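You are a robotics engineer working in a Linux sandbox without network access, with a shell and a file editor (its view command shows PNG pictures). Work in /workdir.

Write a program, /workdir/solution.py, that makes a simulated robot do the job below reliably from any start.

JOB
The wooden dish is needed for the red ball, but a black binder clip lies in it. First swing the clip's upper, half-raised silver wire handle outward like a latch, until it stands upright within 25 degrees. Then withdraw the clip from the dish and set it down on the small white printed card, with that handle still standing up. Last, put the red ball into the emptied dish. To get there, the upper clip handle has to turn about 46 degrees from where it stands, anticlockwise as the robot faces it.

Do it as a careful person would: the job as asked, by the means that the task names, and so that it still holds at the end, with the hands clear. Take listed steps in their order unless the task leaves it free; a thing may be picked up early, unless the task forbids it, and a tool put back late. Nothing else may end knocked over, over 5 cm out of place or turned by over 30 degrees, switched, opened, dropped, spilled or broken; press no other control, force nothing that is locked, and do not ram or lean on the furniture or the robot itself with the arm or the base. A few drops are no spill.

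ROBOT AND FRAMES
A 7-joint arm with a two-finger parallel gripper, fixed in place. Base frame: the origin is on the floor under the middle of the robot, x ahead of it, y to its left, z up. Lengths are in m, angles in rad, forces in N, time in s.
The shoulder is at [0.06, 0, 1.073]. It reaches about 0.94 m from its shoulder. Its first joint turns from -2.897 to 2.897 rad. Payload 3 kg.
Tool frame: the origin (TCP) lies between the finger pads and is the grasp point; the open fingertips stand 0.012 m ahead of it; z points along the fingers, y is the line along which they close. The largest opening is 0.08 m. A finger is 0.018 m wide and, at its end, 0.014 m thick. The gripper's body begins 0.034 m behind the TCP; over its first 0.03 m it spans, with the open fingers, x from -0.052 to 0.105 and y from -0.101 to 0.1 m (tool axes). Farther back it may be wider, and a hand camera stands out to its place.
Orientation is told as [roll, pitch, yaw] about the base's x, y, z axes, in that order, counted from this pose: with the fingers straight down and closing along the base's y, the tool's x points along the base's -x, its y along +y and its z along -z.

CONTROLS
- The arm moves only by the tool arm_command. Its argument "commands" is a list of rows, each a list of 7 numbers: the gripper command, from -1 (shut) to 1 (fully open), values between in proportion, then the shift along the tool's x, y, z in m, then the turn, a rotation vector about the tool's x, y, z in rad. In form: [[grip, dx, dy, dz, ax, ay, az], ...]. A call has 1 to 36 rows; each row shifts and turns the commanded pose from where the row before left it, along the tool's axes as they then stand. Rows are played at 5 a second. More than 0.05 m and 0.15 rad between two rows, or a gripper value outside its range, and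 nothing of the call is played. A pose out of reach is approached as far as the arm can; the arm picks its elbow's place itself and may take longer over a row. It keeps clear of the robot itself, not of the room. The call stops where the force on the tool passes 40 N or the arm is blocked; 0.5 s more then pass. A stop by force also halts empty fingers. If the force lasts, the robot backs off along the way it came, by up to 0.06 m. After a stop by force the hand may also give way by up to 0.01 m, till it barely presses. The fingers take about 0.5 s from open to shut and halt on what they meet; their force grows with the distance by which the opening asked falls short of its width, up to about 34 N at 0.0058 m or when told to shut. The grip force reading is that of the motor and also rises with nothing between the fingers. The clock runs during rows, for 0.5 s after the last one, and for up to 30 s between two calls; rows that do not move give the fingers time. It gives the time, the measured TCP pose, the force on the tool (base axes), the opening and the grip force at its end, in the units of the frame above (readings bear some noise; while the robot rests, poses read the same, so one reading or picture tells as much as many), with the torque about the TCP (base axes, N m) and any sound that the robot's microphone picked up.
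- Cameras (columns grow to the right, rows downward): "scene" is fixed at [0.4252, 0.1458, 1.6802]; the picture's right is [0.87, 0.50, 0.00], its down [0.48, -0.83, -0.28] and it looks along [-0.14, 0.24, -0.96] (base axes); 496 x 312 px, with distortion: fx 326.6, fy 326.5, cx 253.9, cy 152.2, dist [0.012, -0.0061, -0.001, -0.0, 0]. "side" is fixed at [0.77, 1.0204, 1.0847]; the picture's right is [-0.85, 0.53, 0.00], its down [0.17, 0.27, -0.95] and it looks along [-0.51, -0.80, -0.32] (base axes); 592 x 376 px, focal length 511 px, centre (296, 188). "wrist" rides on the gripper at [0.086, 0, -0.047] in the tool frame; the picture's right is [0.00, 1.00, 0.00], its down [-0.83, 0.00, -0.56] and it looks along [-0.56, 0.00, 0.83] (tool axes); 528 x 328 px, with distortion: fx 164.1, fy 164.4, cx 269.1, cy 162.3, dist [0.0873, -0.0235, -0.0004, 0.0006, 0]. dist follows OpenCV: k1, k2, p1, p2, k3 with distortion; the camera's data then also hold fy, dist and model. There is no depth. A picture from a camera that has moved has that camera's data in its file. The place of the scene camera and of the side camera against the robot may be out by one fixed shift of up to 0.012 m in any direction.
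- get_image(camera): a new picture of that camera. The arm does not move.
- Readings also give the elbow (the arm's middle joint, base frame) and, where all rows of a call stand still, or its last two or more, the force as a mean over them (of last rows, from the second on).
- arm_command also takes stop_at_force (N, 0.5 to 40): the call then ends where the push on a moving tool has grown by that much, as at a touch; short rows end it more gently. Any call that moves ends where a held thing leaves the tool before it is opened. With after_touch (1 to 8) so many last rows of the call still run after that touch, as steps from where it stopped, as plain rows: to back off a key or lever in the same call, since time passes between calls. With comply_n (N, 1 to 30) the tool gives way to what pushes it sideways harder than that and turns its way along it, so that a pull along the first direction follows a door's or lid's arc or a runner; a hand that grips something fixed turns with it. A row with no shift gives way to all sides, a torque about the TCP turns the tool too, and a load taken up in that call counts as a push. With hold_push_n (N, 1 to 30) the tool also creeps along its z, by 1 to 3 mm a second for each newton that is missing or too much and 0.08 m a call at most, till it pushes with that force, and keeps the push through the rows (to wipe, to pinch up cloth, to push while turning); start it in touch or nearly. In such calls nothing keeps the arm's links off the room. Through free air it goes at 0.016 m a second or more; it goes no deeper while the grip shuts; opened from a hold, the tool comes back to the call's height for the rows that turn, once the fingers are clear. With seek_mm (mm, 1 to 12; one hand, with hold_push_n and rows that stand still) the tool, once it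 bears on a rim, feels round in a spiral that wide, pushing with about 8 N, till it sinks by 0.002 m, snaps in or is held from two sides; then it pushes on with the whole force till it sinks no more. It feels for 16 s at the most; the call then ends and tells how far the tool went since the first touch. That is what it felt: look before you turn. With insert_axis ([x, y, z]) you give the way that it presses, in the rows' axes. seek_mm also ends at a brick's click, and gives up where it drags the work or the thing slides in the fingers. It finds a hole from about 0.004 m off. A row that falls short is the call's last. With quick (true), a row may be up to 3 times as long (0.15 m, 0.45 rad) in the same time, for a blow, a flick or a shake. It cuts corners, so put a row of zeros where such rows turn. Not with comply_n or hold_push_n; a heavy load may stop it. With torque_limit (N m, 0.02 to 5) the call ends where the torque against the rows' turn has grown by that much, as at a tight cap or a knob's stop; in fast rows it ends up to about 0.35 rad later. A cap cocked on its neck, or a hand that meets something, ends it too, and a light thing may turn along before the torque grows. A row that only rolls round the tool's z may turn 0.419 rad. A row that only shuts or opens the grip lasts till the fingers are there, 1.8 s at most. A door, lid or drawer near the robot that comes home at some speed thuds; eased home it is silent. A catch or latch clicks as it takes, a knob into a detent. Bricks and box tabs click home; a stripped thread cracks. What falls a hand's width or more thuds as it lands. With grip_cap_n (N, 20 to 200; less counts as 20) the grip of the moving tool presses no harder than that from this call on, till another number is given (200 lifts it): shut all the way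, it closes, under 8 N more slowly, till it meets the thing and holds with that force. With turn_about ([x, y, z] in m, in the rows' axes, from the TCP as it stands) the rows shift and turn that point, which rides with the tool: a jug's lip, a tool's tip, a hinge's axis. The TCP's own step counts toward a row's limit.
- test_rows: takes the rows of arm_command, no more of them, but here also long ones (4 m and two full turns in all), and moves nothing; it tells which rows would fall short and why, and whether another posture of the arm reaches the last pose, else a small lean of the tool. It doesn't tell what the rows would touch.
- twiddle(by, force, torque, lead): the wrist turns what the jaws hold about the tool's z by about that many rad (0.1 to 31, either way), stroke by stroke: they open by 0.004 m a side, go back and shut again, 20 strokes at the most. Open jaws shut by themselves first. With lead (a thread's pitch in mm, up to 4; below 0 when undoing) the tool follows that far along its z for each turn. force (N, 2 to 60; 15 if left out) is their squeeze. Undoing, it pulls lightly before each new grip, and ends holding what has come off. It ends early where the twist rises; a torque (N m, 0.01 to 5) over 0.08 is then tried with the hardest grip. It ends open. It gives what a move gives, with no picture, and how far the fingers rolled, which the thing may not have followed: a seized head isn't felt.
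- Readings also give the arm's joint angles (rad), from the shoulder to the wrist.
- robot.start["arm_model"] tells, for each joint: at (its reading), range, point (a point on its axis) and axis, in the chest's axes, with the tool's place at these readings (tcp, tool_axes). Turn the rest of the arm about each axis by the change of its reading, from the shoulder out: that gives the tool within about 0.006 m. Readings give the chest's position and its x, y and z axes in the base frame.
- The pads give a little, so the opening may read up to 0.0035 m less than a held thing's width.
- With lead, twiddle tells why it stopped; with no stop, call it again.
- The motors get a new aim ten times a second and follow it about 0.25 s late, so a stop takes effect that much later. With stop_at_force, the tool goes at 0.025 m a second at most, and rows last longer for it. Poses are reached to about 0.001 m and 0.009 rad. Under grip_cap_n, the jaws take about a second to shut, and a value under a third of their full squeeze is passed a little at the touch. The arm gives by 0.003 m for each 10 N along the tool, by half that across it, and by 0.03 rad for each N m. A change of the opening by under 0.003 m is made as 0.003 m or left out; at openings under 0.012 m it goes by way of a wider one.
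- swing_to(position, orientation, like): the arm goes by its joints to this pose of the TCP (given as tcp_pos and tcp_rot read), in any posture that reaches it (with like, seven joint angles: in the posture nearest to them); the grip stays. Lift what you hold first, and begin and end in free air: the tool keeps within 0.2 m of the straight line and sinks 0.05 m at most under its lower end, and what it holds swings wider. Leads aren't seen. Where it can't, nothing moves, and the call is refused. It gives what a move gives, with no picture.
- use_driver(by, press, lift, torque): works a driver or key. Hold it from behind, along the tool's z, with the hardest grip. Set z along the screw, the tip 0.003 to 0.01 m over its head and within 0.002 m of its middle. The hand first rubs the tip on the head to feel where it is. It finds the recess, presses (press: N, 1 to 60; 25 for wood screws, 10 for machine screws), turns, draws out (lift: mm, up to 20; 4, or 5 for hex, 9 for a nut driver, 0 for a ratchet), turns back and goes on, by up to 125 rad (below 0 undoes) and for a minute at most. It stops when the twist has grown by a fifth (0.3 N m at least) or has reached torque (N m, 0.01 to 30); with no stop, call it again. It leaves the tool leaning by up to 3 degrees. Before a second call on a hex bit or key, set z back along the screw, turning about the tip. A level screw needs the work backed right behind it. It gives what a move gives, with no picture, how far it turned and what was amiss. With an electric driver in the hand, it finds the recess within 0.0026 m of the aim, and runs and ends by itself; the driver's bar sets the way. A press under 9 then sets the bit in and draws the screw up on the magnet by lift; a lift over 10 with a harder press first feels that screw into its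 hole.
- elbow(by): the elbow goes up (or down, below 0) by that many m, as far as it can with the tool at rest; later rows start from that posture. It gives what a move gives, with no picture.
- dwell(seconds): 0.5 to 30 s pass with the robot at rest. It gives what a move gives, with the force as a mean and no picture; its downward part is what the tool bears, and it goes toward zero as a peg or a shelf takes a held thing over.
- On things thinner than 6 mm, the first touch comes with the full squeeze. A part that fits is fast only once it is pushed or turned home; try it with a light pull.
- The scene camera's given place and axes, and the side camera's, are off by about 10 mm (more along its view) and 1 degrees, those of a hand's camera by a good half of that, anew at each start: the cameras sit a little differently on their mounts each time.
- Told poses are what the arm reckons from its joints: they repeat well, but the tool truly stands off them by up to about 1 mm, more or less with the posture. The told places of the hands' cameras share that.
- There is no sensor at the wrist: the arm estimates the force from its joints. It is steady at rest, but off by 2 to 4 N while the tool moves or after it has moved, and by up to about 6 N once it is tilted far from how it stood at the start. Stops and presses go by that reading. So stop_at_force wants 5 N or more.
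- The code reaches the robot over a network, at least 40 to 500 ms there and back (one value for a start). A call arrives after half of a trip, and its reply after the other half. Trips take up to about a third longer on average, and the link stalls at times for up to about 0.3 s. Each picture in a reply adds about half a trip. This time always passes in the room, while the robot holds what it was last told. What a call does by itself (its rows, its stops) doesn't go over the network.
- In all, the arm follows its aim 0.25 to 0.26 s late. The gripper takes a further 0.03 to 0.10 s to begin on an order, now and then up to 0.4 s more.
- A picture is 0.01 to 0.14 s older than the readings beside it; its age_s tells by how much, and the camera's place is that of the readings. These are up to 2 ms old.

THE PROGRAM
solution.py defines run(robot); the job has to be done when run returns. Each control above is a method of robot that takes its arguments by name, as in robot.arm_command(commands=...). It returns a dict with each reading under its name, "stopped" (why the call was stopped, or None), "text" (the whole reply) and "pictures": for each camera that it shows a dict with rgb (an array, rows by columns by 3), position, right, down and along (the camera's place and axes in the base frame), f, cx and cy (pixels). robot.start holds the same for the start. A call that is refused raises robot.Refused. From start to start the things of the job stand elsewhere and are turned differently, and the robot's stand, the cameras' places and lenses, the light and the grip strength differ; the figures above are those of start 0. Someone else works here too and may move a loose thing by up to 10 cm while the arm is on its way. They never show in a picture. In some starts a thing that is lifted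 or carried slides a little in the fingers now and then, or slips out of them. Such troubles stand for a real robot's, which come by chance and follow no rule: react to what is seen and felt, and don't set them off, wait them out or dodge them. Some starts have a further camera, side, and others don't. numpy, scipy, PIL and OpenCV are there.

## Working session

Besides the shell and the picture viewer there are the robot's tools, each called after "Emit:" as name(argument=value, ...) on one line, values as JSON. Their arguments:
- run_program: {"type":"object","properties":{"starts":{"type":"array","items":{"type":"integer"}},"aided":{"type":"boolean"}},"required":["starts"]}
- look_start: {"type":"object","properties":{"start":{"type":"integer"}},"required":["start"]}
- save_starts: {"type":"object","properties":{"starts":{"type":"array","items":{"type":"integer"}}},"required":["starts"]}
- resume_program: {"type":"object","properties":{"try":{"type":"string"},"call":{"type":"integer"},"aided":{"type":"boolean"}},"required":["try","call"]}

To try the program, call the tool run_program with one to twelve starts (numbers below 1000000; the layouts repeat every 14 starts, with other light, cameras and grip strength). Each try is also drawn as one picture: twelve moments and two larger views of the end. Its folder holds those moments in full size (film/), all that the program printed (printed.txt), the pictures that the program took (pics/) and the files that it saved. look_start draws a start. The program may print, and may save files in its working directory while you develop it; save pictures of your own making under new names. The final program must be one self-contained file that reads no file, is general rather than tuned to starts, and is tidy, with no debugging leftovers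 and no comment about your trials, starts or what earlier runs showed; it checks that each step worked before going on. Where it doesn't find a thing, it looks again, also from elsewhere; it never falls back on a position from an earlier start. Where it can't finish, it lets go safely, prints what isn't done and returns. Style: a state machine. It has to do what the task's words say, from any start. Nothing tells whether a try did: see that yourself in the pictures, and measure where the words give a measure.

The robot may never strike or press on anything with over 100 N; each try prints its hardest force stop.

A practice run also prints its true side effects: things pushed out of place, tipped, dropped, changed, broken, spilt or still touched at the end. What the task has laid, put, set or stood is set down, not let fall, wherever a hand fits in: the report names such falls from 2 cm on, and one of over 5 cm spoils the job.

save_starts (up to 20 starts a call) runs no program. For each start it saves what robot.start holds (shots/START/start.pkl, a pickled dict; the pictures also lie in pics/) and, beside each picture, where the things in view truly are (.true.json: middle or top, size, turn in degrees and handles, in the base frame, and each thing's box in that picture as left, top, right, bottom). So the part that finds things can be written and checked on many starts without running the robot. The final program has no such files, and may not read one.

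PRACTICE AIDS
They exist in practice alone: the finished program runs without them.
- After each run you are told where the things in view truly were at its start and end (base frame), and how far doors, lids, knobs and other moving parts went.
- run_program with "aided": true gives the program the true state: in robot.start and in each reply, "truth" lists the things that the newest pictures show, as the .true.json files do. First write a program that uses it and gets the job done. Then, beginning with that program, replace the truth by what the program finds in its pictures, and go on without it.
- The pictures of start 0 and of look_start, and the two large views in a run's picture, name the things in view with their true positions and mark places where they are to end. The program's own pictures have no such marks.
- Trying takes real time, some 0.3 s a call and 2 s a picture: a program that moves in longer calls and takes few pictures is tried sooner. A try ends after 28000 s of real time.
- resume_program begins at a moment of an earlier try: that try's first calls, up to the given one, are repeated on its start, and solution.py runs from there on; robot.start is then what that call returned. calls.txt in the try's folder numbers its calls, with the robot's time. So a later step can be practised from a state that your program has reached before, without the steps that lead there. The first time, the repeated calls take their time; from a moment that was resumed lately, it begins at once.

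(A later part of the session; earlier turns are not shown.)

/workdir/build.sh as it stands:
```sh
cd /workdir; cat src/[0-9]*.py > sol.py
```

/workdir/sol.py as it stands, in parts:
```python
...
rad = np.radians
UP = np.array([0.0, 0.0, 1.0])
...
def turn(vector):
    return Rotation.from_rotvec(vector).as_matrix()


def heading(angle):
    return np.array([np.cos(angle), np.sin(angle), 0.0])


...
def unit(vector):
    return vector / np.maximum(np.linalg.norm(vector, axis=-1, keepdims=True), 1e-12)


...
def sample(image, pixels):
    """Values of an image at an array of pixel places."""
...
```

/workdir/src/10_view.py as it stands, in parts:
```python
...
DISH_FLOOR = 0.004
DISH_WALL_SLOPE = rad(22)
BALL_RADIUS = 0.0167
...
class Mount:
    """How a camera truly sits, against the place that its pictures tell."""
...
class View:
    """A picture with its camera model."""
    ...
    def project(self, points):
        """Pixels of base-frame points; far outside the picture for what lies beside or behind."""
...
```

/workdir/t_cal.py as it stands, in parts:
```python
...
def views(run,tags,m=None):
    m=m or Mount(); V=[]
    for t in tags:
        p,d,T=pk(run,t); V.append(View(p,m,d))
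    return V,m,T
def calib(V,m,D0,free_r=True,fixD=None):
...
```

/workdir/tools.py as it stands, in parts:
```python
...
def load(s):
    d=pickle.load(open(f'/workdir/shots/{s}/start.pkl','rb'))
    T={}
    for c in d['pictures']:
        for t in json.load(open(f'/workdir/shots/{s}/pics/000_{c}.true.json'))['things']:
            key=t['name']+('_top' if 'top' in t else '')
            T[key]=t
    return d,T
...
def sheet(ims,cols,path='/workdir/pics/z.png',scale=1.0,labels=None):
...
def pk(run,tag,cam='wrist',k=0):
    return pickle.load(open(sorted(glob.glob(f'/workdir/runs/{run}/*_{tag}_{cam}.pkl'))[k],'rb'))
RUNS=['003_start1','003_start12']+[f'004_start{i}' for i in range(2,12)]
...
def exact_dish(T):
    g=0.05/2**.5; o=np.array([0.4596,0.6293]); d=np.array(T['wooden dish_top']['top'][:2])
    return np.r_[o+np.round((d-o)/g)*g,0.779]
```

```bash
cd /workdir && cat tools.py && cat lib_head.py && cat exp.py && cat t_cal.py
```

```text
import pickle, json, numpy as np, cv2
def load(s):
    d=pickle.load(open(f'/workdir/shots/{s}/start.pkl','rb'))
    T={}
    for c in d['pictures']:
        for t in json.load(open(f'/workdir/shots/{s}/pics/000_{c}.true.json'))['things']:
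            key=t['name']+('_top' if 'top' in t else '')
            T[key]=t
    return d,T
def proj(p,P):
    P=np.atleast_2d(P)-np.asarray(p['position'])
    x=P@np.asarray(p['right']);y=P@np.asarray(p['down']);z=P@np.asarray(p['along'])
    x=x/z;y=y/z
    if 'dist' in p:
        k1,k2,p1,p2,k3=p['dist'];r2=x*x+y*y
        k=1+k1*r2+k2*r2**2+k3*r2**3
        x,y=x*k+2*p1*x*y+p2*(r2+2*x*x), y*k+p1*(r2+2*y*y)+2*p2*x*y
    return np.stack([p['f']*x+p['cx'],p.get('fy',p['f'])*y+p['cy']],-1)
import glob,os
def sheet(ims,cols,path='/workdir/pics/z.png',scale=1.0,labels=None):
    ims=[np.ascontiguousarray(i[:,:,::-1]) if i.ndim==3 else cv2.cvtColor(i,cv2.COLOR_GRAY2BGR) for i in ims]
    h=max(i.shape[0] for i in ims); w=max(i.shape[1] for i in ims)
    ims=[cv2.copyMakeBorder(i,0,h-i.shape[0],0,w-i.shape[1],0) for i in ims]
    if scale!=1: ims=[cv2.resize(i,None,fx=scale,fy=scale,interpolation=cv2.INTER_CUBIC if scale>1 else cv2.INTER_AREA) for i in ims]
    if labels:
        for i,l in zip(ims,labels): cv2.putText(i,str(l),(3,14),0,0.5,(0,255,255),1)
    while len(ims)%cols: ims.append(ims[0]*0)
    cv2.imwrite(path,np.vstack([np.hstack(ims[i:i+cols]) for i in range(0,len(ims),cols)]))
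def pk(run,tag,cam='wrist',k=0):
    return pickle.load(open(sorted(glob.glob(f'/workdir/runs/{run}/*_{tag}_{cam}.pkl'))[k],'rb'))
RUNS=['003_start1','003_start12']+[f'004_start{i}' for i in range(2,12)]
np.set_printoptions(suppress=True,precision=2,linewidth=200)
def exact_dish(T):
    g=0.05/2**.5; o=np.array([0.4596,0.6293]); d=np.array(T['wooden dish_top']['top'][:2])
    return np.r_[o+np.round((d-o)/g)*g,0.779]
import numpy as np, pickle, os
from scipy.spatial.transform import Rotation as Rot
R0=np.diag([-1.,1.,-1.])
def rot_of(rpy): return Rot.from_euler('xyz',rpy).as_matrix()@R0
def Rtool(yaw,pitch=0.,roll=0.):
    return Rot.from_euler('z',yaw).as_matrix()@Rot.from_euler('y',pitch).as_matrix()@Rot.from_euler('x',roll).as_matrix()@R0
class Arm:
    def __init__(s,robot):
        s.r=robot; s.last=robot.start; s.grip=robot.start['finger_gap']/0.04-1 if robot.start['grasp_force']<5 else -1
        s.grip=float(np.clip(s.grip,-1,1)); s.n=0; s.truth={}
        s.note(robot.start)
    def note(s,o):
        if 'tcp_pos' in o: s.last=o
        t=o.get('truth')
        if t:
            if isinstance(t,dict): t=t.get('things',t)
            for x in t: s.truth[x['name']+('_top' if 'top' in x else '')]=x
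    @property
    def p(s): return np.array(s.last['tcp_pos'])
    @property
    def R(s): return rot_of(s.last['tcp_rot'])
    def path(s,poses,grip=None,step=0.045,astep=0.14,hold=0,**kw):
        if grip is not None: s.grip=grip
        p,R=s.p,s.R; rows=[]
        for q,Q in poses:
            q=np.asarray(q,float)
            rv=Rot.from_matrix(R.T@Q).as_rotvec()
            n=max(1,int(np.ceil(max(np.linalg.norm(q-p)/step,np.linalg.norm(rv)/astep))))
            d=(q-p)/n
            for i in range(n):
                rows.append([s.grip,*(R.T@d),*(rv/n)])
                R=R@Rot.from_rotvec(rv/n).as_matrix()
            p=q
        rows+=[[s.grip,0,0,0,0,0,0]]*hold
        for i in range(0,len(rows),36):
            o=s.r.arm_command(commands=[[float(x) for x in r] for r in rows[i:i+36]],**kw); s.note(o)
            if o['stopped']: print('STOP',o['stopped']); break
        return o
    def go(s,p,R=None,**kw): return s.path([(p,s.R if R is None else R)],**kw)
    def gap(s,g,**kw):
        s.grip=float(np.clip(g/0.04-1,-1,1))
        o=s.r.arm_command(commands=[[s.grip,0,0,0,0,0,0]],**kw); s.note(o); return o
    def pic(s,cam,name=None):
        o=s.r.get_image(camera=cam); s.note(o)
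        if name: pickle.dump((o['pictures'][cam],{k:v for k,v in s.last.items() if k not in('pictures',)},dict(s.truth)),open(name+'.pkl','wb'))
        return o
    def say(s,tag):
        l=s.last; T=s.truth
        print(tag,'t',l['time'],'p',l['tcp_pos'],'rot',l['tcp_rot'],'F',l['wrist_force'],'gap',l['finger_gap'],l['grasp_force'],'q',l['joint angles'])
        for k in ['upper clip handle','lower clip handle','binder clip','wooden dish_top']:
            if k in T: print('     ',k,{a:b for a,b in T[k].items() if a in('centre','top','pivot','now','yaw','tilt','handles','foot_top_z')})
Z=np.array([0,0,1.])
def log(*a): print(*a,file=open('log.txt','a'))
def dirv(a): return np.array([np.cos(a),np.sin(a),0])
def lean(R,toward,ang): return Rot.from_rotvec(np.cross(Z,dirv(toward))*ang).as_matrix()@R
CAM=np.array([0.086,0,-0.0477]); ALONG=np.array([-0.5624,0,0.8269])
def view_pose(G,R,d,zmin):
    while True:
        p=G-R@ALONG*d-R@CAM
        if p[2]>=zmin: return p
        d+=0.005
def run(robot):
    a=Arm(robot); T=a.truth; rad=np.radians
    def D(): return np.array(T['wooden dish_top']['top'])
    n=[0]
    def shot(tag,cam='wrist'):
        n[0]+=1; a.pic(cam,f'{n[0]:02d}_{tag}_{cam}')
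        log(tag,a.last['time'],'q',a.last['joint angles'],'gap',a.last['finger_gap'],{k[:9]:(T[k].get('centre',T[k].get('top')),T[k].get('now',T[k].get('yaw')),T[k].get('tilt')) for k in ['upper clip handle','binder clip','wooden dish_top','white card','red ball'] if k in T})
    shot('start','scene')
    az=np.arctan2(D()[1],D()[0]-0.06)
    a.go(D()-0.15*dirv(az)+0.24*Z,Rtool(az),hold=1); shot('far')
    for i,(dy,pit,back,d) in enumerate([(0,0,0,0.2),(90,20,15,0.16),(80,0,0,0.14),(0,0,15,0.14),(0,0,0,0.14),(-80,0,20,0.15),(-90,0,0,0.14),(-90,25,0,0.15)]):
        R=lean(Rtool(az+rad(dy),rad(pit)),az+np.pi,rad(back))
        p=view_pose(D()+0.02*Z,R,d,0.825)
        a.go(p,R,hold=1); shot(f'dish{i}')
        if np.linalg.norm(a.p-p)>0.003: print('SHORT',a.p-p)
    for attempt in range(3):
        h=T['upper clip handle']; piv=np.array(h['pivot']); yaw=rad(T['binder clip']['yaw']+90); u=dirv(yaw)
        def pose(ang,r=0.031):
            return piv+r*(np.cos(ang)*u+np.sin(ang)*Z), Rtool(yaw,rad(92)-ang)
        a0=rad(h['now']+6); p,R=pose(a0)
        a.go(p-0.05*R[:,2],R,grip=-0.15,hold=1); shot('pre')
        if np.linalg.norm(np.array(T['upper clip handle']['pivot'])-piv)>0.003: continue
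        a.go(p,R,step=0.01); shot('at')
        a.gap(0,grip_cap_n=20); shot('shut')
        if a.last['finger_gap']<0.01: a.gap(0.034); a.go(p-0.05*R[:,2],R); continue
        o=a.path([pose(x) for x in np.linspace(a0,rad(96),12)[1:]],hold=1); shot('swung')
        break
    a.gap(0.034); p,R=a.p,a.R
    a.go(p+0.045*Z,R,hold=1); shot('chk0')
    R2=Rtool(az); a.go(view_pose(D()+0.02*Z,R2,0.14,0.825),R2,hold=1,grip=1); shot('chk1')
    C=np.array(T['white card']['centre']); caz=np.arctan2(C[1],C[0]-0.06)
    R2=Rtool(caz); a.go(view_pose(C,R2,0.2,0.85),R2,hold=1); shot('card0')
    R2=Rtool(caz-1); a.go(view_pose(C,R2,0.16,0.83),R2,hold=1); shot('card1')
    for attempt in range(3):
        h=T['upper clip handle']; piv=np.array(h['pivot']); yaw=rad(T['binder clip']['yaw']+90); u=dirv(yaw)
        a0=rad(h['now']+6); p=piv+0.031*(np.cos(a0)*u+np.sin(a0)*Z); R=Rtool(yaw)
        a.go([p[0],p[1],0.84],R,grip=-0.15,hold=1); shot('pre2')
        if np.linalg.norm(np.array(T['upper clip handle']['pivot'])-piv)>0.003: continue
        a.go(p,R,step=0.01); a.gap(0); shot('held')
        zf=piv[2]-0.003; off=R.T@(np.array(T['binder clip']['centre'])-a.p)
        o=a.go(p+(0.787-zf)*Z,R,step=0.01,hold=1); shot('lifted')
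        if a.last['finger_gap']>0.01:
            C=np.array(T['white card']['centre']); R=Rtool(max(yaw,caz-1.7))
            q=C-R@off*[1,1,0]; q[2]=a.p[2]
            o=a.go(q,R,step=0.02,hold=1); shot('overcard')
        if a.last['finger_gap']<0.01:
            print('LOST CLIP'); a.go(a.p+0.05*Z,grip=1,hold=1); shot('lost'); shot('lost','scene')
            if T['binder clip']['tilt']>10: break
            continue
        C=np.array(T['white card']['centre']); q=C-R@off*[1,1,0]; q[2]=a.p[2]; a.go(q,R)
        q[2]=a.p[2]-(T['binder clip']['foot_top_z'][0]-0.7505)
        a.go(q,R,step=0.008,hold=1); shot('down'); a.gap(0.034)
        a.go(a.p+0.05*Z,hold=1); shot('placed0')
        R2=Rtool(max(yaw,caz-1.7)+np.pi/2); a.go(view_pose(C+0.015*Z,R2,0.13,0.825),R2,hold=1,grip=1); shot('placed1')
        break
    a.go([*a.p[:2],0.9]); 
    for attempt in range(4):
        B=np.array(T['red ball']['centre']); yaw=np.arctan2(*(B-D())[1::-1]); R=Rtool(yaw)
        a.go(view_pose(B,R,0.24,0.88),R,hold=1,grip=1); shot('ball0'); shot('ball','scene')
        B=np.array(T['red ball']['centre'])
        a.go(B+0.06*Z,R,hold=1); shot('ball1')
        if np.linalg.norm(np.array(T['red ball']['centre'])-B)>0.003: continue
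        a.go(B+0.002*Z,R,step=0.015,grip=0.4); a.gap(0); shot('ballheld')
        a.go([B[0],B[1],0.818],R,step=0.01,hold=1); shot('balllift')
        R=Rtool(az-1.2)
        if a.last['finger_gap']>0.01:
            a.go([*D()[:2],0.818],R,step=0.02,hold=1); shot('overdish')
        if a.last['finger_gap']<0.01:
            print('LOST BALL'); a.go(a.p+0.07*Z,grip=1,hold=10); shot('lost'); shot('lost','scene'); continue
        a.go([*D()[:2],0.818],R); a.go(D()+0.0195*Z,R,step=0.008); shot('balldown'); a.gap(0.042)
        a.go(D()+0.08*Z,R,hold=1); shot('done'); break
from tools import *
from sol import *
import sys
def views(run,tags,m=None):
    m=m or Mount(); V=[]
    for t in tags:
        p,d,T=pk(run,t); V.append(View(p,m,d))
    return V,m,T
def calib(V,m,D0,free_r=True,fixD=None):
    rims=[]
    for v in V:
        sc,p=spot_dish(v,D0,0.1); rims.append(p)
    x=np.r_[np.zeros(6),np.mean(rims,0),0,0]
    for it,span in enumerate((12,4,2)):
        E=[rim_edge(v,r,span) for v,r in zip(V,rims)]
        def res(x):
            m.error=x[:6]
            r=[(rim_misfit(v,e,x[6:9],DISH_RADIUS+x[9])+x[10])/0.5 for v,e in zip(V,E)]
            return np.concatenate(r+[x[:3]/0.006,x[3:6]/0.01,[x[9]/(0.002 if free_r else 1e-6)],[x[10]/(1 if free_r else 1e-4)]]+([(x[6:9]-fixD)/1e-5] if fixD is not None else []))
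        sc=np.array([3e-3]*10+[1]); s=optimize.least_squares(lambda d:res(x+d*sc),0*x,loss='soft_l1',xtol=1e-4,ftol=1e-5); x=x+s.x*sc; m.error=x[:6]
        rims=[x[6:9]]*len(V)
    return x,E,[rim_misfit(v,e,x[6:9],DISH_RADIUS+x[9])+x[10] for v,e in zip(V,E)]
if __name__=='__main__':
  for run in RUNS:
    V,m,T=views(run,[f'dish{i}' for i in range(8)]); D=exact_dish(T)
    x,E,r=calib(V,m,D+[0.01,0.01,-0.01])
    print(run[4:],'t',1000*x[:3],'w',np.degrees(x[3:6]),'D',1000*(x[6:9]-D),'r %.2f b %.2f'%(1000*x[9],x[10]),[len(e) for e in E],np.array([np.median(abs(q)) for q in r]))
```

```bash
cd /workdir && cat > t.py <<'E'
from tools import *
ims=[];lab=[]
for run in ['004_start3','004_start6']:
  for tag in ['dish0','dish1','dish3','dish5','dish7','pre','at','swung','chk0','chk1','pre2','lifted']:
    p,d,T=pk(run,tag); ims.append(p['rgb']); lab.append(tag)
sheet(ims[:12],3,labels=lab[:12])
E
python3 t.py; ls runs; ls runs/004_start3 | head -60
```

```text
002_start0
003_start1
003_start12
004_start10
004_start11
004_start2
004_start3
004_start4
004_start5
004_start6
004_start7
004_start8
004_start9
005_start24
01_start_scene.pkl
02_far_wrist.pkl
03_dish0_wrist.pkl
04_dish1_wrist.pkl
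05_dish2_wrist.pkl
06_dish3_wrist.pkl
07_dish4_wrist.pkl
08_dish5_wrist.pkl
09_dish6_wrist.pkl
10_dish7_wrist.pkl
11_pre_wrist.pkl
12_at_wrist.pkl
13_shut_wrist.pkl
14_swung_wrist.pkl
15_chk0_wrist.pkl
16_chk1_wrist.pkl
17_card0_wrist.pkl
18_card1_wrist.pkl
19_pre2_wrist.pkl
20_held_wrist.pkl
21_lifted_wrist.pkl
22_overcard_wrist.pkl
23_down_wrist.pkl
24_placed0_wrist.pkl
25_placed1_wrist.pkl
26_ball0_wrist.pkl
27_ball_scene.pkl
28_ball1_wrist.pkl
29_ballheld_wrist.pkl
30_balllift_wrist.pkl
31_overdish_wrist.pkl
32_balldown_wrist.pkl
33_done_wrist.pkl
calls.txt
film
film.png
log.txt
pics
printed.txt
solution.py
```

View /workdir/pics/z.png

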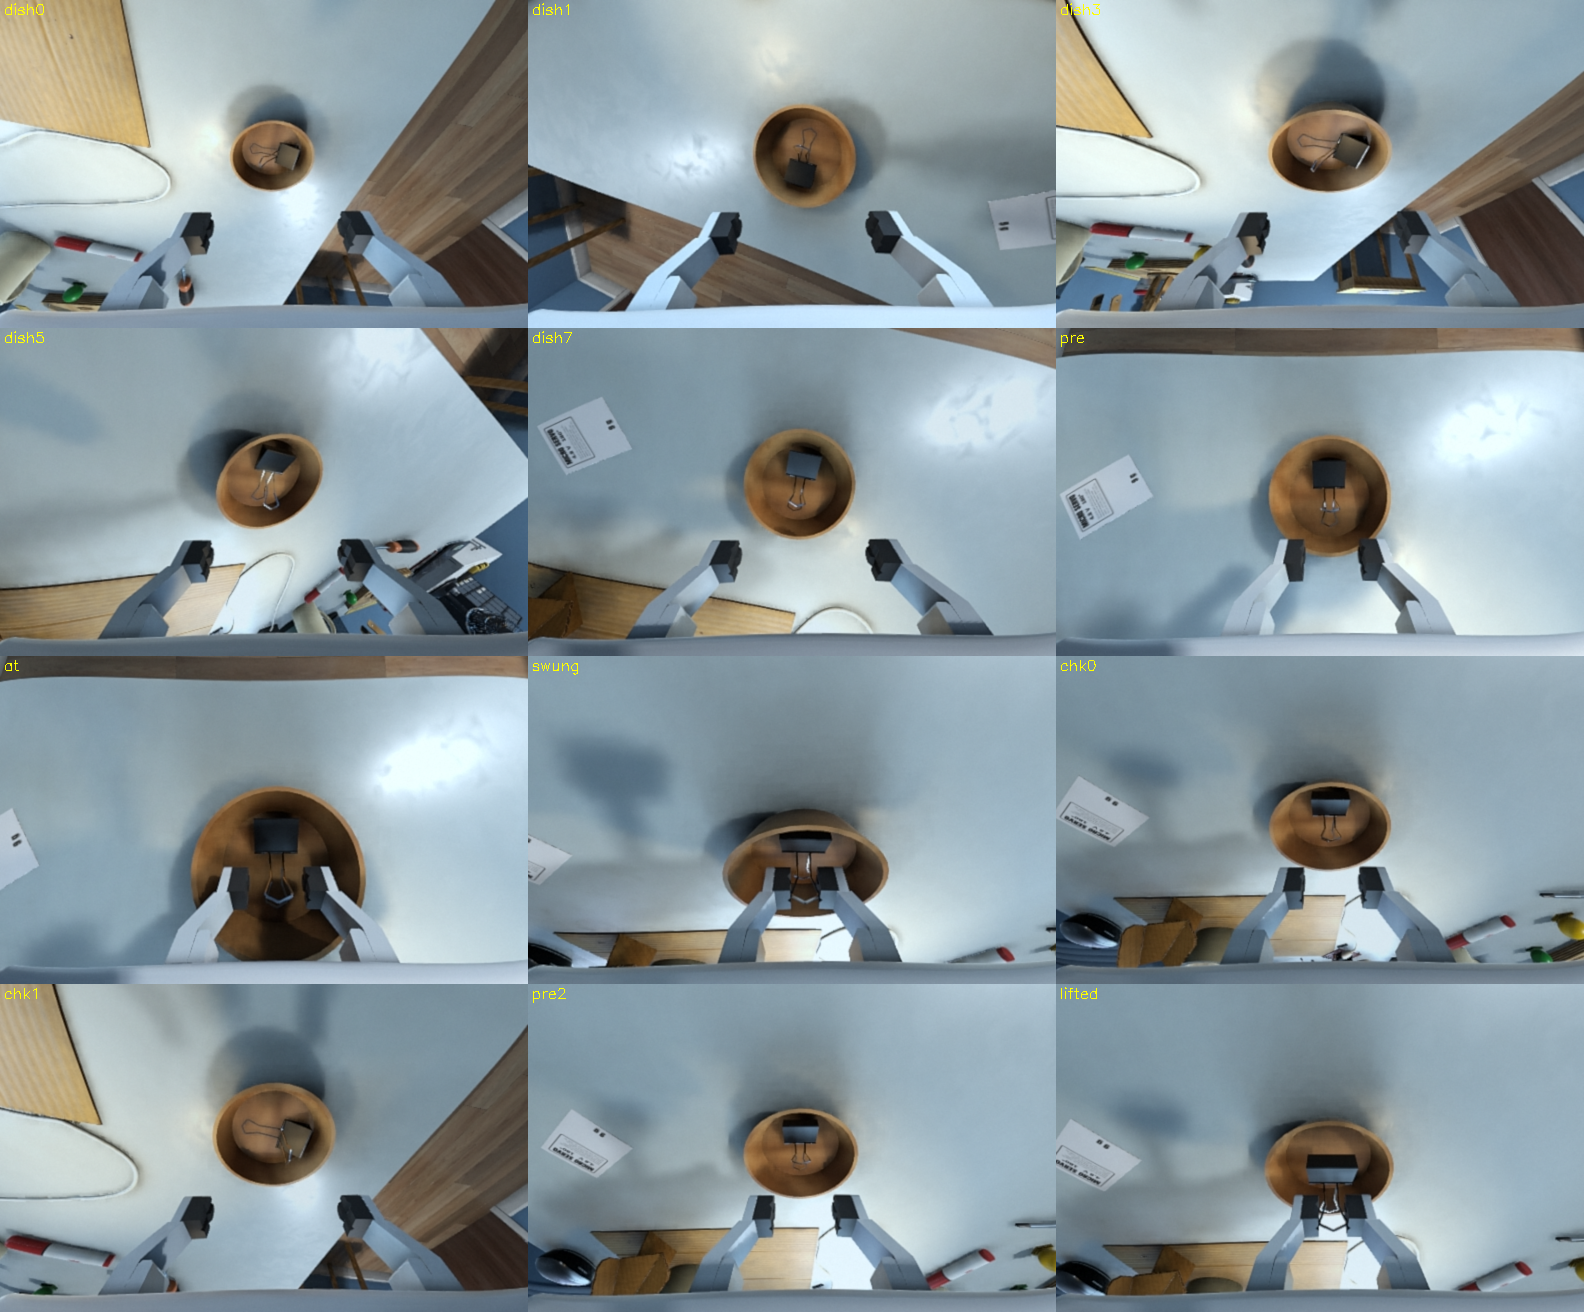

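```bash
cd /workdir && sed -i 's/DISH_WALL_SLOPE = rad(22)/DISH_WALL_SLOPE = rad(8)/' src/10_view.py && sh build.sh && cat > t.py <<'E'
from tools import *
from t_cal import *
import pickle
CAL={}
for run in RUNS:
    V,m,T=views(run,[f'dish{i}' for i in range(8)]); D=exact_dish(T)
    x,E,r=calib(V,m,D+[0.01,0.01,-0.01],free_r=False)
    CAL[run]=(x,m.offsets)
    print(run,1000*(x[6:9]-D))
pickle.dump(CAL,open('cal.pkl','wb'))
print(T['binder clip'],T['upper clip handle'],T['lower clip handle'],T['wooden dish_top'])
E
python3 t.py
cat >> tools.py <<'E'
def calview(run,tag,k=0,cam='wrist',_c={}):
    import sol
    if not _c: _c.update(pickle.load(open('/workdir/cal.pkl','rb')))
    x,off=_c[run]; m=sol.Mount(); m.error=x[:6].copy(); m.offsets=list(off)
    p,d,T=pk(run,tag,cam,k)
    return sol.View(p,m,d),T,x[6:9]
def crop(v,P,half=40,scale=5,lines=None,gain=1.0):
    c=np.round(v.project(P)).astype(int); im=np.clip(v.rgb*gain,0,255).astype(np.uint8)
    im=cv2.copyMakeBorder(im,half,half,half,half,0)[c[1]:c[1]+2*half,c[0]:c[0]+2*half]
    im=cv2.resize(im,None,fx=scale,fy=scale,interpolation=cv2.INTER_CUBIC)
    for L,col in lines or []:
        q=(v.project(L)-c+half+0.5)*scale-0.5
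        for a in q: cv2.circle(im,tuple(int(t) for t in np.round(a)),1,col,-1)
    return im
E
cat > t.py <<'E'
from tools import *
ims=[];lab=[]
for run in ['004_start3']:
  for tag in ['dish1','dish2','dish3','dish4','dish5','dish6','dish7','pre','at','chk1','placed0','placed1']:
    v,T,D=calview(run,tag); ims.append(crop(v,np.array(T['upper clip handle']['pivot'])+[0,0,.008],half=48 if tag=='at' else 40,scale=4 if tag=='at' else 5,gain=1.4)); lab.append(tag)
sheet(ims,4,labels=lab)
E
python3 t.py
```

```text
003_start1 [-0.12 -0.03 -0.63]
003_start12 [-0.27  0.05 -1.23]
004_start2 [-0.57  0.04 -1.87]
004_start3 [-0.2   0.14 -1.52]
004_start4 [-0.22 -0.02 -1.56]
004_start5 [-0.05 -0.33 -1.37]
004_start6 [-0.04 -0.11 -1.62]
004_start7 [-0.76  0.43 -1.15]
004_start8 [-0.01 -0.14 -1.23]
004_start9 [-0.63  0.28 -2.36]
004_start10 [-0.35  0.13 -2.89]
004_start11 [ 0.64 -0.19 -1.09]
{'name': 'binder clip', 'centre': [0.41, 0.679, 0.76], 'size': [0.032, 0.024, 0.013], 'yaw': -135.0, 'tilt': 0, 'foot_top_z': [0.754, 0.767]} {'name': 'upper clip handle', 'centre': [0.427, 0.662, 0.771], 'handles': [[0.435, 0.654, 0.786]], 'moves': 'turns', 'axis': [-0.71, -0.71, 0.0], 'pivot': [0.418, 0.67, 0.757], 'now': 44.3, 'shut_open': [0.0, 145.0]} {'name': 'lower clip handle', 'centre': [0.432, 0.657, 0.755], 'moves': 'turns', 'axis': [0.71, 0.71, 0.0], 'pivot': [0.418, 0.67, 0.755], 'now': 0.0, 'shut_open': [0.0, 176.0]} {'name': 'wooden dish', 'top': [0.424, 0.665, 0.754], 'size': [0.056, 0.056], 'yaw': -135.0}
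```

View /workdir/pics/z.png

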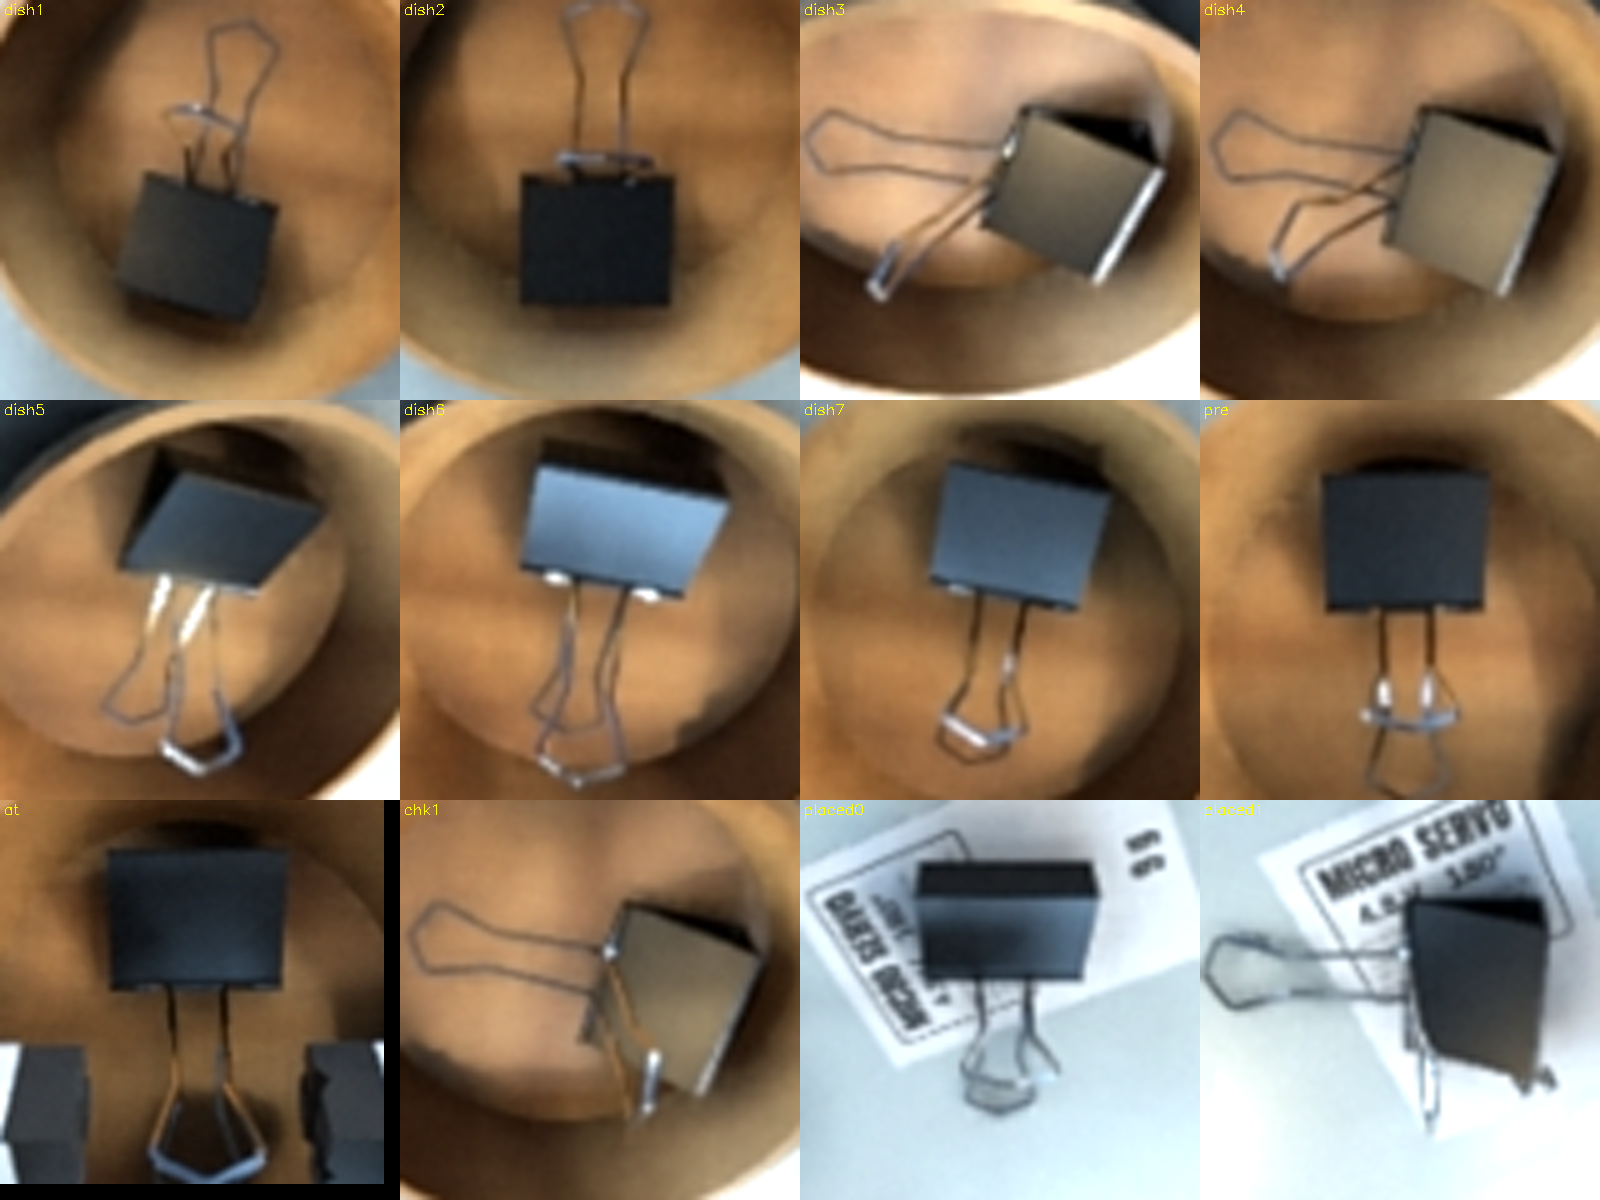

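```bash
cd /workdir && cat > t_geo.py <<'E'
from tools import *
from sol import *
def seg(a,b,n):
    a,b=np.array(a,float),np.array(b,float); t=(np.arange(n)+.5)/n
    return a+(b-a)*t[:,None], np.tile(unit(b-a),(n,1))
def cat(L): return np.concatenate([l[0] for l in L]),np.concatenate([l[1] for l in L])
def model(g):
    w,L,h,hf,xf=g['w'],g['L'],g['h'],g['hf'],g['xf']
    body=cat([seg([xf,-w,hf],[xf,w,hf],12),seg([-L,-w,h],[-L,w,h],12),seg([0,w,hf],[-L,w,h],10),seg([0,-w,hf],[-L,-w,h],10)])
    def wire(z,a):
        P=[(0.002,g['b0']),(g['r1'],g['b1']),(g['r2'],g['b2']),(g['r3'],0)]
        f=lambda r,y:[g['xp']+r*np.cos(a),y,z+r*np.sin(a)]
        return cat([seg(f(p[0],s*p[1]),f(q[0],s*q[1]),n) for s in(1,-1) for p,q,n in zip(P,P[1:],(12,8,6))])
    return body,wire(g['zl'],g['al']),wire(g['zu'],g['a'])
def ev(v,P,Tn,wire,step=1.2):
    px=v.project(P); n=unit(v.project(P+0.001*Tn)-px)[...,::-1]*[1,-1]
    a,b,c=[sample(v.sm,px+k*step*n) for k in(-1,0,1)]
    N=lambda x:np.linalg.norm(x,axis=-1)
    e=N(2*b-a-c)/2 if wire else N(a-c)
    return np.sqrt(e+4)
g0=dict(w=.016,L=.024,h=.013,hf=.002,xf=0.0005,b0=.0045,r1=.021,b1=.004,r2=.034,b2=.0075,r3=.038,xp=0.,zl=.001,al=0.,zu=.003,a=rad(48))
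if __name__=='__main__':
  res=[]
  for run in RUNS[:8]:
    V=[]
    for tag in [f'dish{i}' for i in range(1,8)]+['pre']:
        v,T,D=calview(run,tag); v.sm=cv2.GaussianBlur(v.rgb,(0,0),0.6); V.append(v)
    O=exact_dish(T)-0.0085*heading(rad(-45)); O[2]=.754
    keys=[k for k in g0 if k not in('xp','al')]
    def unpack(x):
        g=dict(g0)
        for k,d in zip(keys,x): g[k]+=d*(0.03 if k in('a','al') else 1e-3)
        return g,O+x[-4:-1]*1e-3*[1,1,0],turn(UP*(rad(-45)+0.03*x[-1]))
    def cost(x):
        g,o,R=unpack(x)
        return -sum(ev(v,o+P@R.T,Tn@R.T,i>0,1.2 if i==0 else 1.6).sum() for v in V for i,(P,Tn) in enumerate(model(g)))/100+0.002*x@x
    x=np.zeros(len(keys)+4); c=cost(x)
    for st in (1,.5,.5,.25,.25,.1):
      for rep in range(2):
        for i in list(range(len(x)))[::-1]:
            for s in(st,-st):
                y=x.copy();y[i]+=s;cy=cost(y)
                if cy<c: x,c=y,cy
    g,o,R=unpack(x)
    print(run,{k:round(float(np.degrees(v) if k in('a','al') else v*1000),1) for k,v in g.items()},(o-O)*1000,x[-1]*1.72)
  ims=[crop(v,o+.008*UP,lines=[(o+P@R.T,(0,255,0)) for P,_ in model(g)],gain=1.3) for v in V]
  sheet(ims,4)
E
python3 t_geo.py
```

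```text
003_start1 {'w': 16.2, 'L': 24.0, 'h': 14.4, 'hf': 2.2, 'xf': 1.4, 'b0': 5.0, 'r1': 20.2, 'b1': 3.9, 'r2': 34.6, 'b2': 7.6, 'r3': 38.4, 'xp': 0.0, 'zl': 1.5, 'al': 0.0, 'zu': 3.6, 'a': 50.8} [-0.1 -0.1  0. ] 0.17200000000000001
003_start12 {'w': 16.2, 'L': 23.6, 'h': 13.6, 'hf': 0.8, 'xf': 0.8, 'b0': 4.8, 'r1': 16.7, 'b1': 4.1, 'r2': 35.2, 'b2': 6.9, 'r3': 38.4, 'xp': 0.0, 'zl': 1.4, 'al': 0.0, 'zu': 3.1, 'a': 51.0} [ 0.  -0.1  0. ] 0.0
004_start2 {'w': 16.1, 'L': 24.9, 'h': 13.1, 'hf': 1.0, 'xf': 0.5, 'b0': 4.8, 'r1': 19.4, 'b1': 4.0, 'r2': 33.8, 'b2': 7.6, 'r3': 37.8, 'xp': 0.0, 'zl': 0.2, 'al': 0.0, 'zu': 3.1, 'a': 51.4} [ 0.  -0.6  0. ] 0.0
004_start3 {'w': 16.1, 'L': 24.2, 'h': 13.8, 'hf': 1.0, 'xf': 1.1, 'b0': 4.9, 'r1': 19.8, 'b1': 4.0, 'r2': 34.6, 'b2': 7.4, 'r3': 38.4, 'xp': 0.0, 'zl': 0.9, 'al': 0.0, 'zu': 3.0, 'a': 51.0} [0. 0. 0.] 0.17200000000000001
004_start4 {'w': 16.2, 'L': 24.4, 'h': 13.5, 'hf': 0.8, 'xf': 1.4, 'b0': 4.8, 'r1': 18.8, 'b1': 4.0, 'r2': 35.0, 'b2': 7.2, 'r3': 38.4, 'xp': 0.0, 'zl': 0.9, 'al': 0.0, 'zu': 2.9, 'a': 50.8} [-0.25 -0.1   0.  ] -0.258
004_start5 {'w': 16.1, 'L': 23.0, 'h': 13.4, 'hf': 1.5, 'xf': 2.1, 'b0': 5.0, 'r1': 19.8, 'b1': 3.9, 'r2': 35.2, 'b2': 7.6, 'r3': 39.0, 'xp': 0.0, 'zl': 1.2, 'al': 0.0, 'zu': 2.9, 'a': 49.9} [-0.5  0.   0. ] -0.17200000000000001
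004_start6 {'w': 16.1, 'L': 23.8, 'h': 12.8, 'hf': 1.1, 'xf': 1.5, 'b0': 5.0, 'r1': 18.9, 'b1': 3.9, 'r2': 34.6, 'b2': 7.3, 'r3': 38.4, 'xp': 0.0, 'zl': 0.7, 'al': 0.0, 'zu': 2.6, 'a': 50.8} [ 0.   -0.25  0.  ] 0.602
004_start7 {'w': 16.1, 'L': 24.4, 'h': 11.9, 'hf': 1.8, 'xf': 0.4, 'b0': 5.0, 'r1': 19.5, 'b1': 4.0, 'r2': 33.6, 'b2': 7.5, 'r3': 37.5, 'xp': 0.0, 'zl': 1.0, 'al': 0.0, 'zu': 3.6, 'a': 51.7} [ 0.   -0.25  0.  ] 0.0
```

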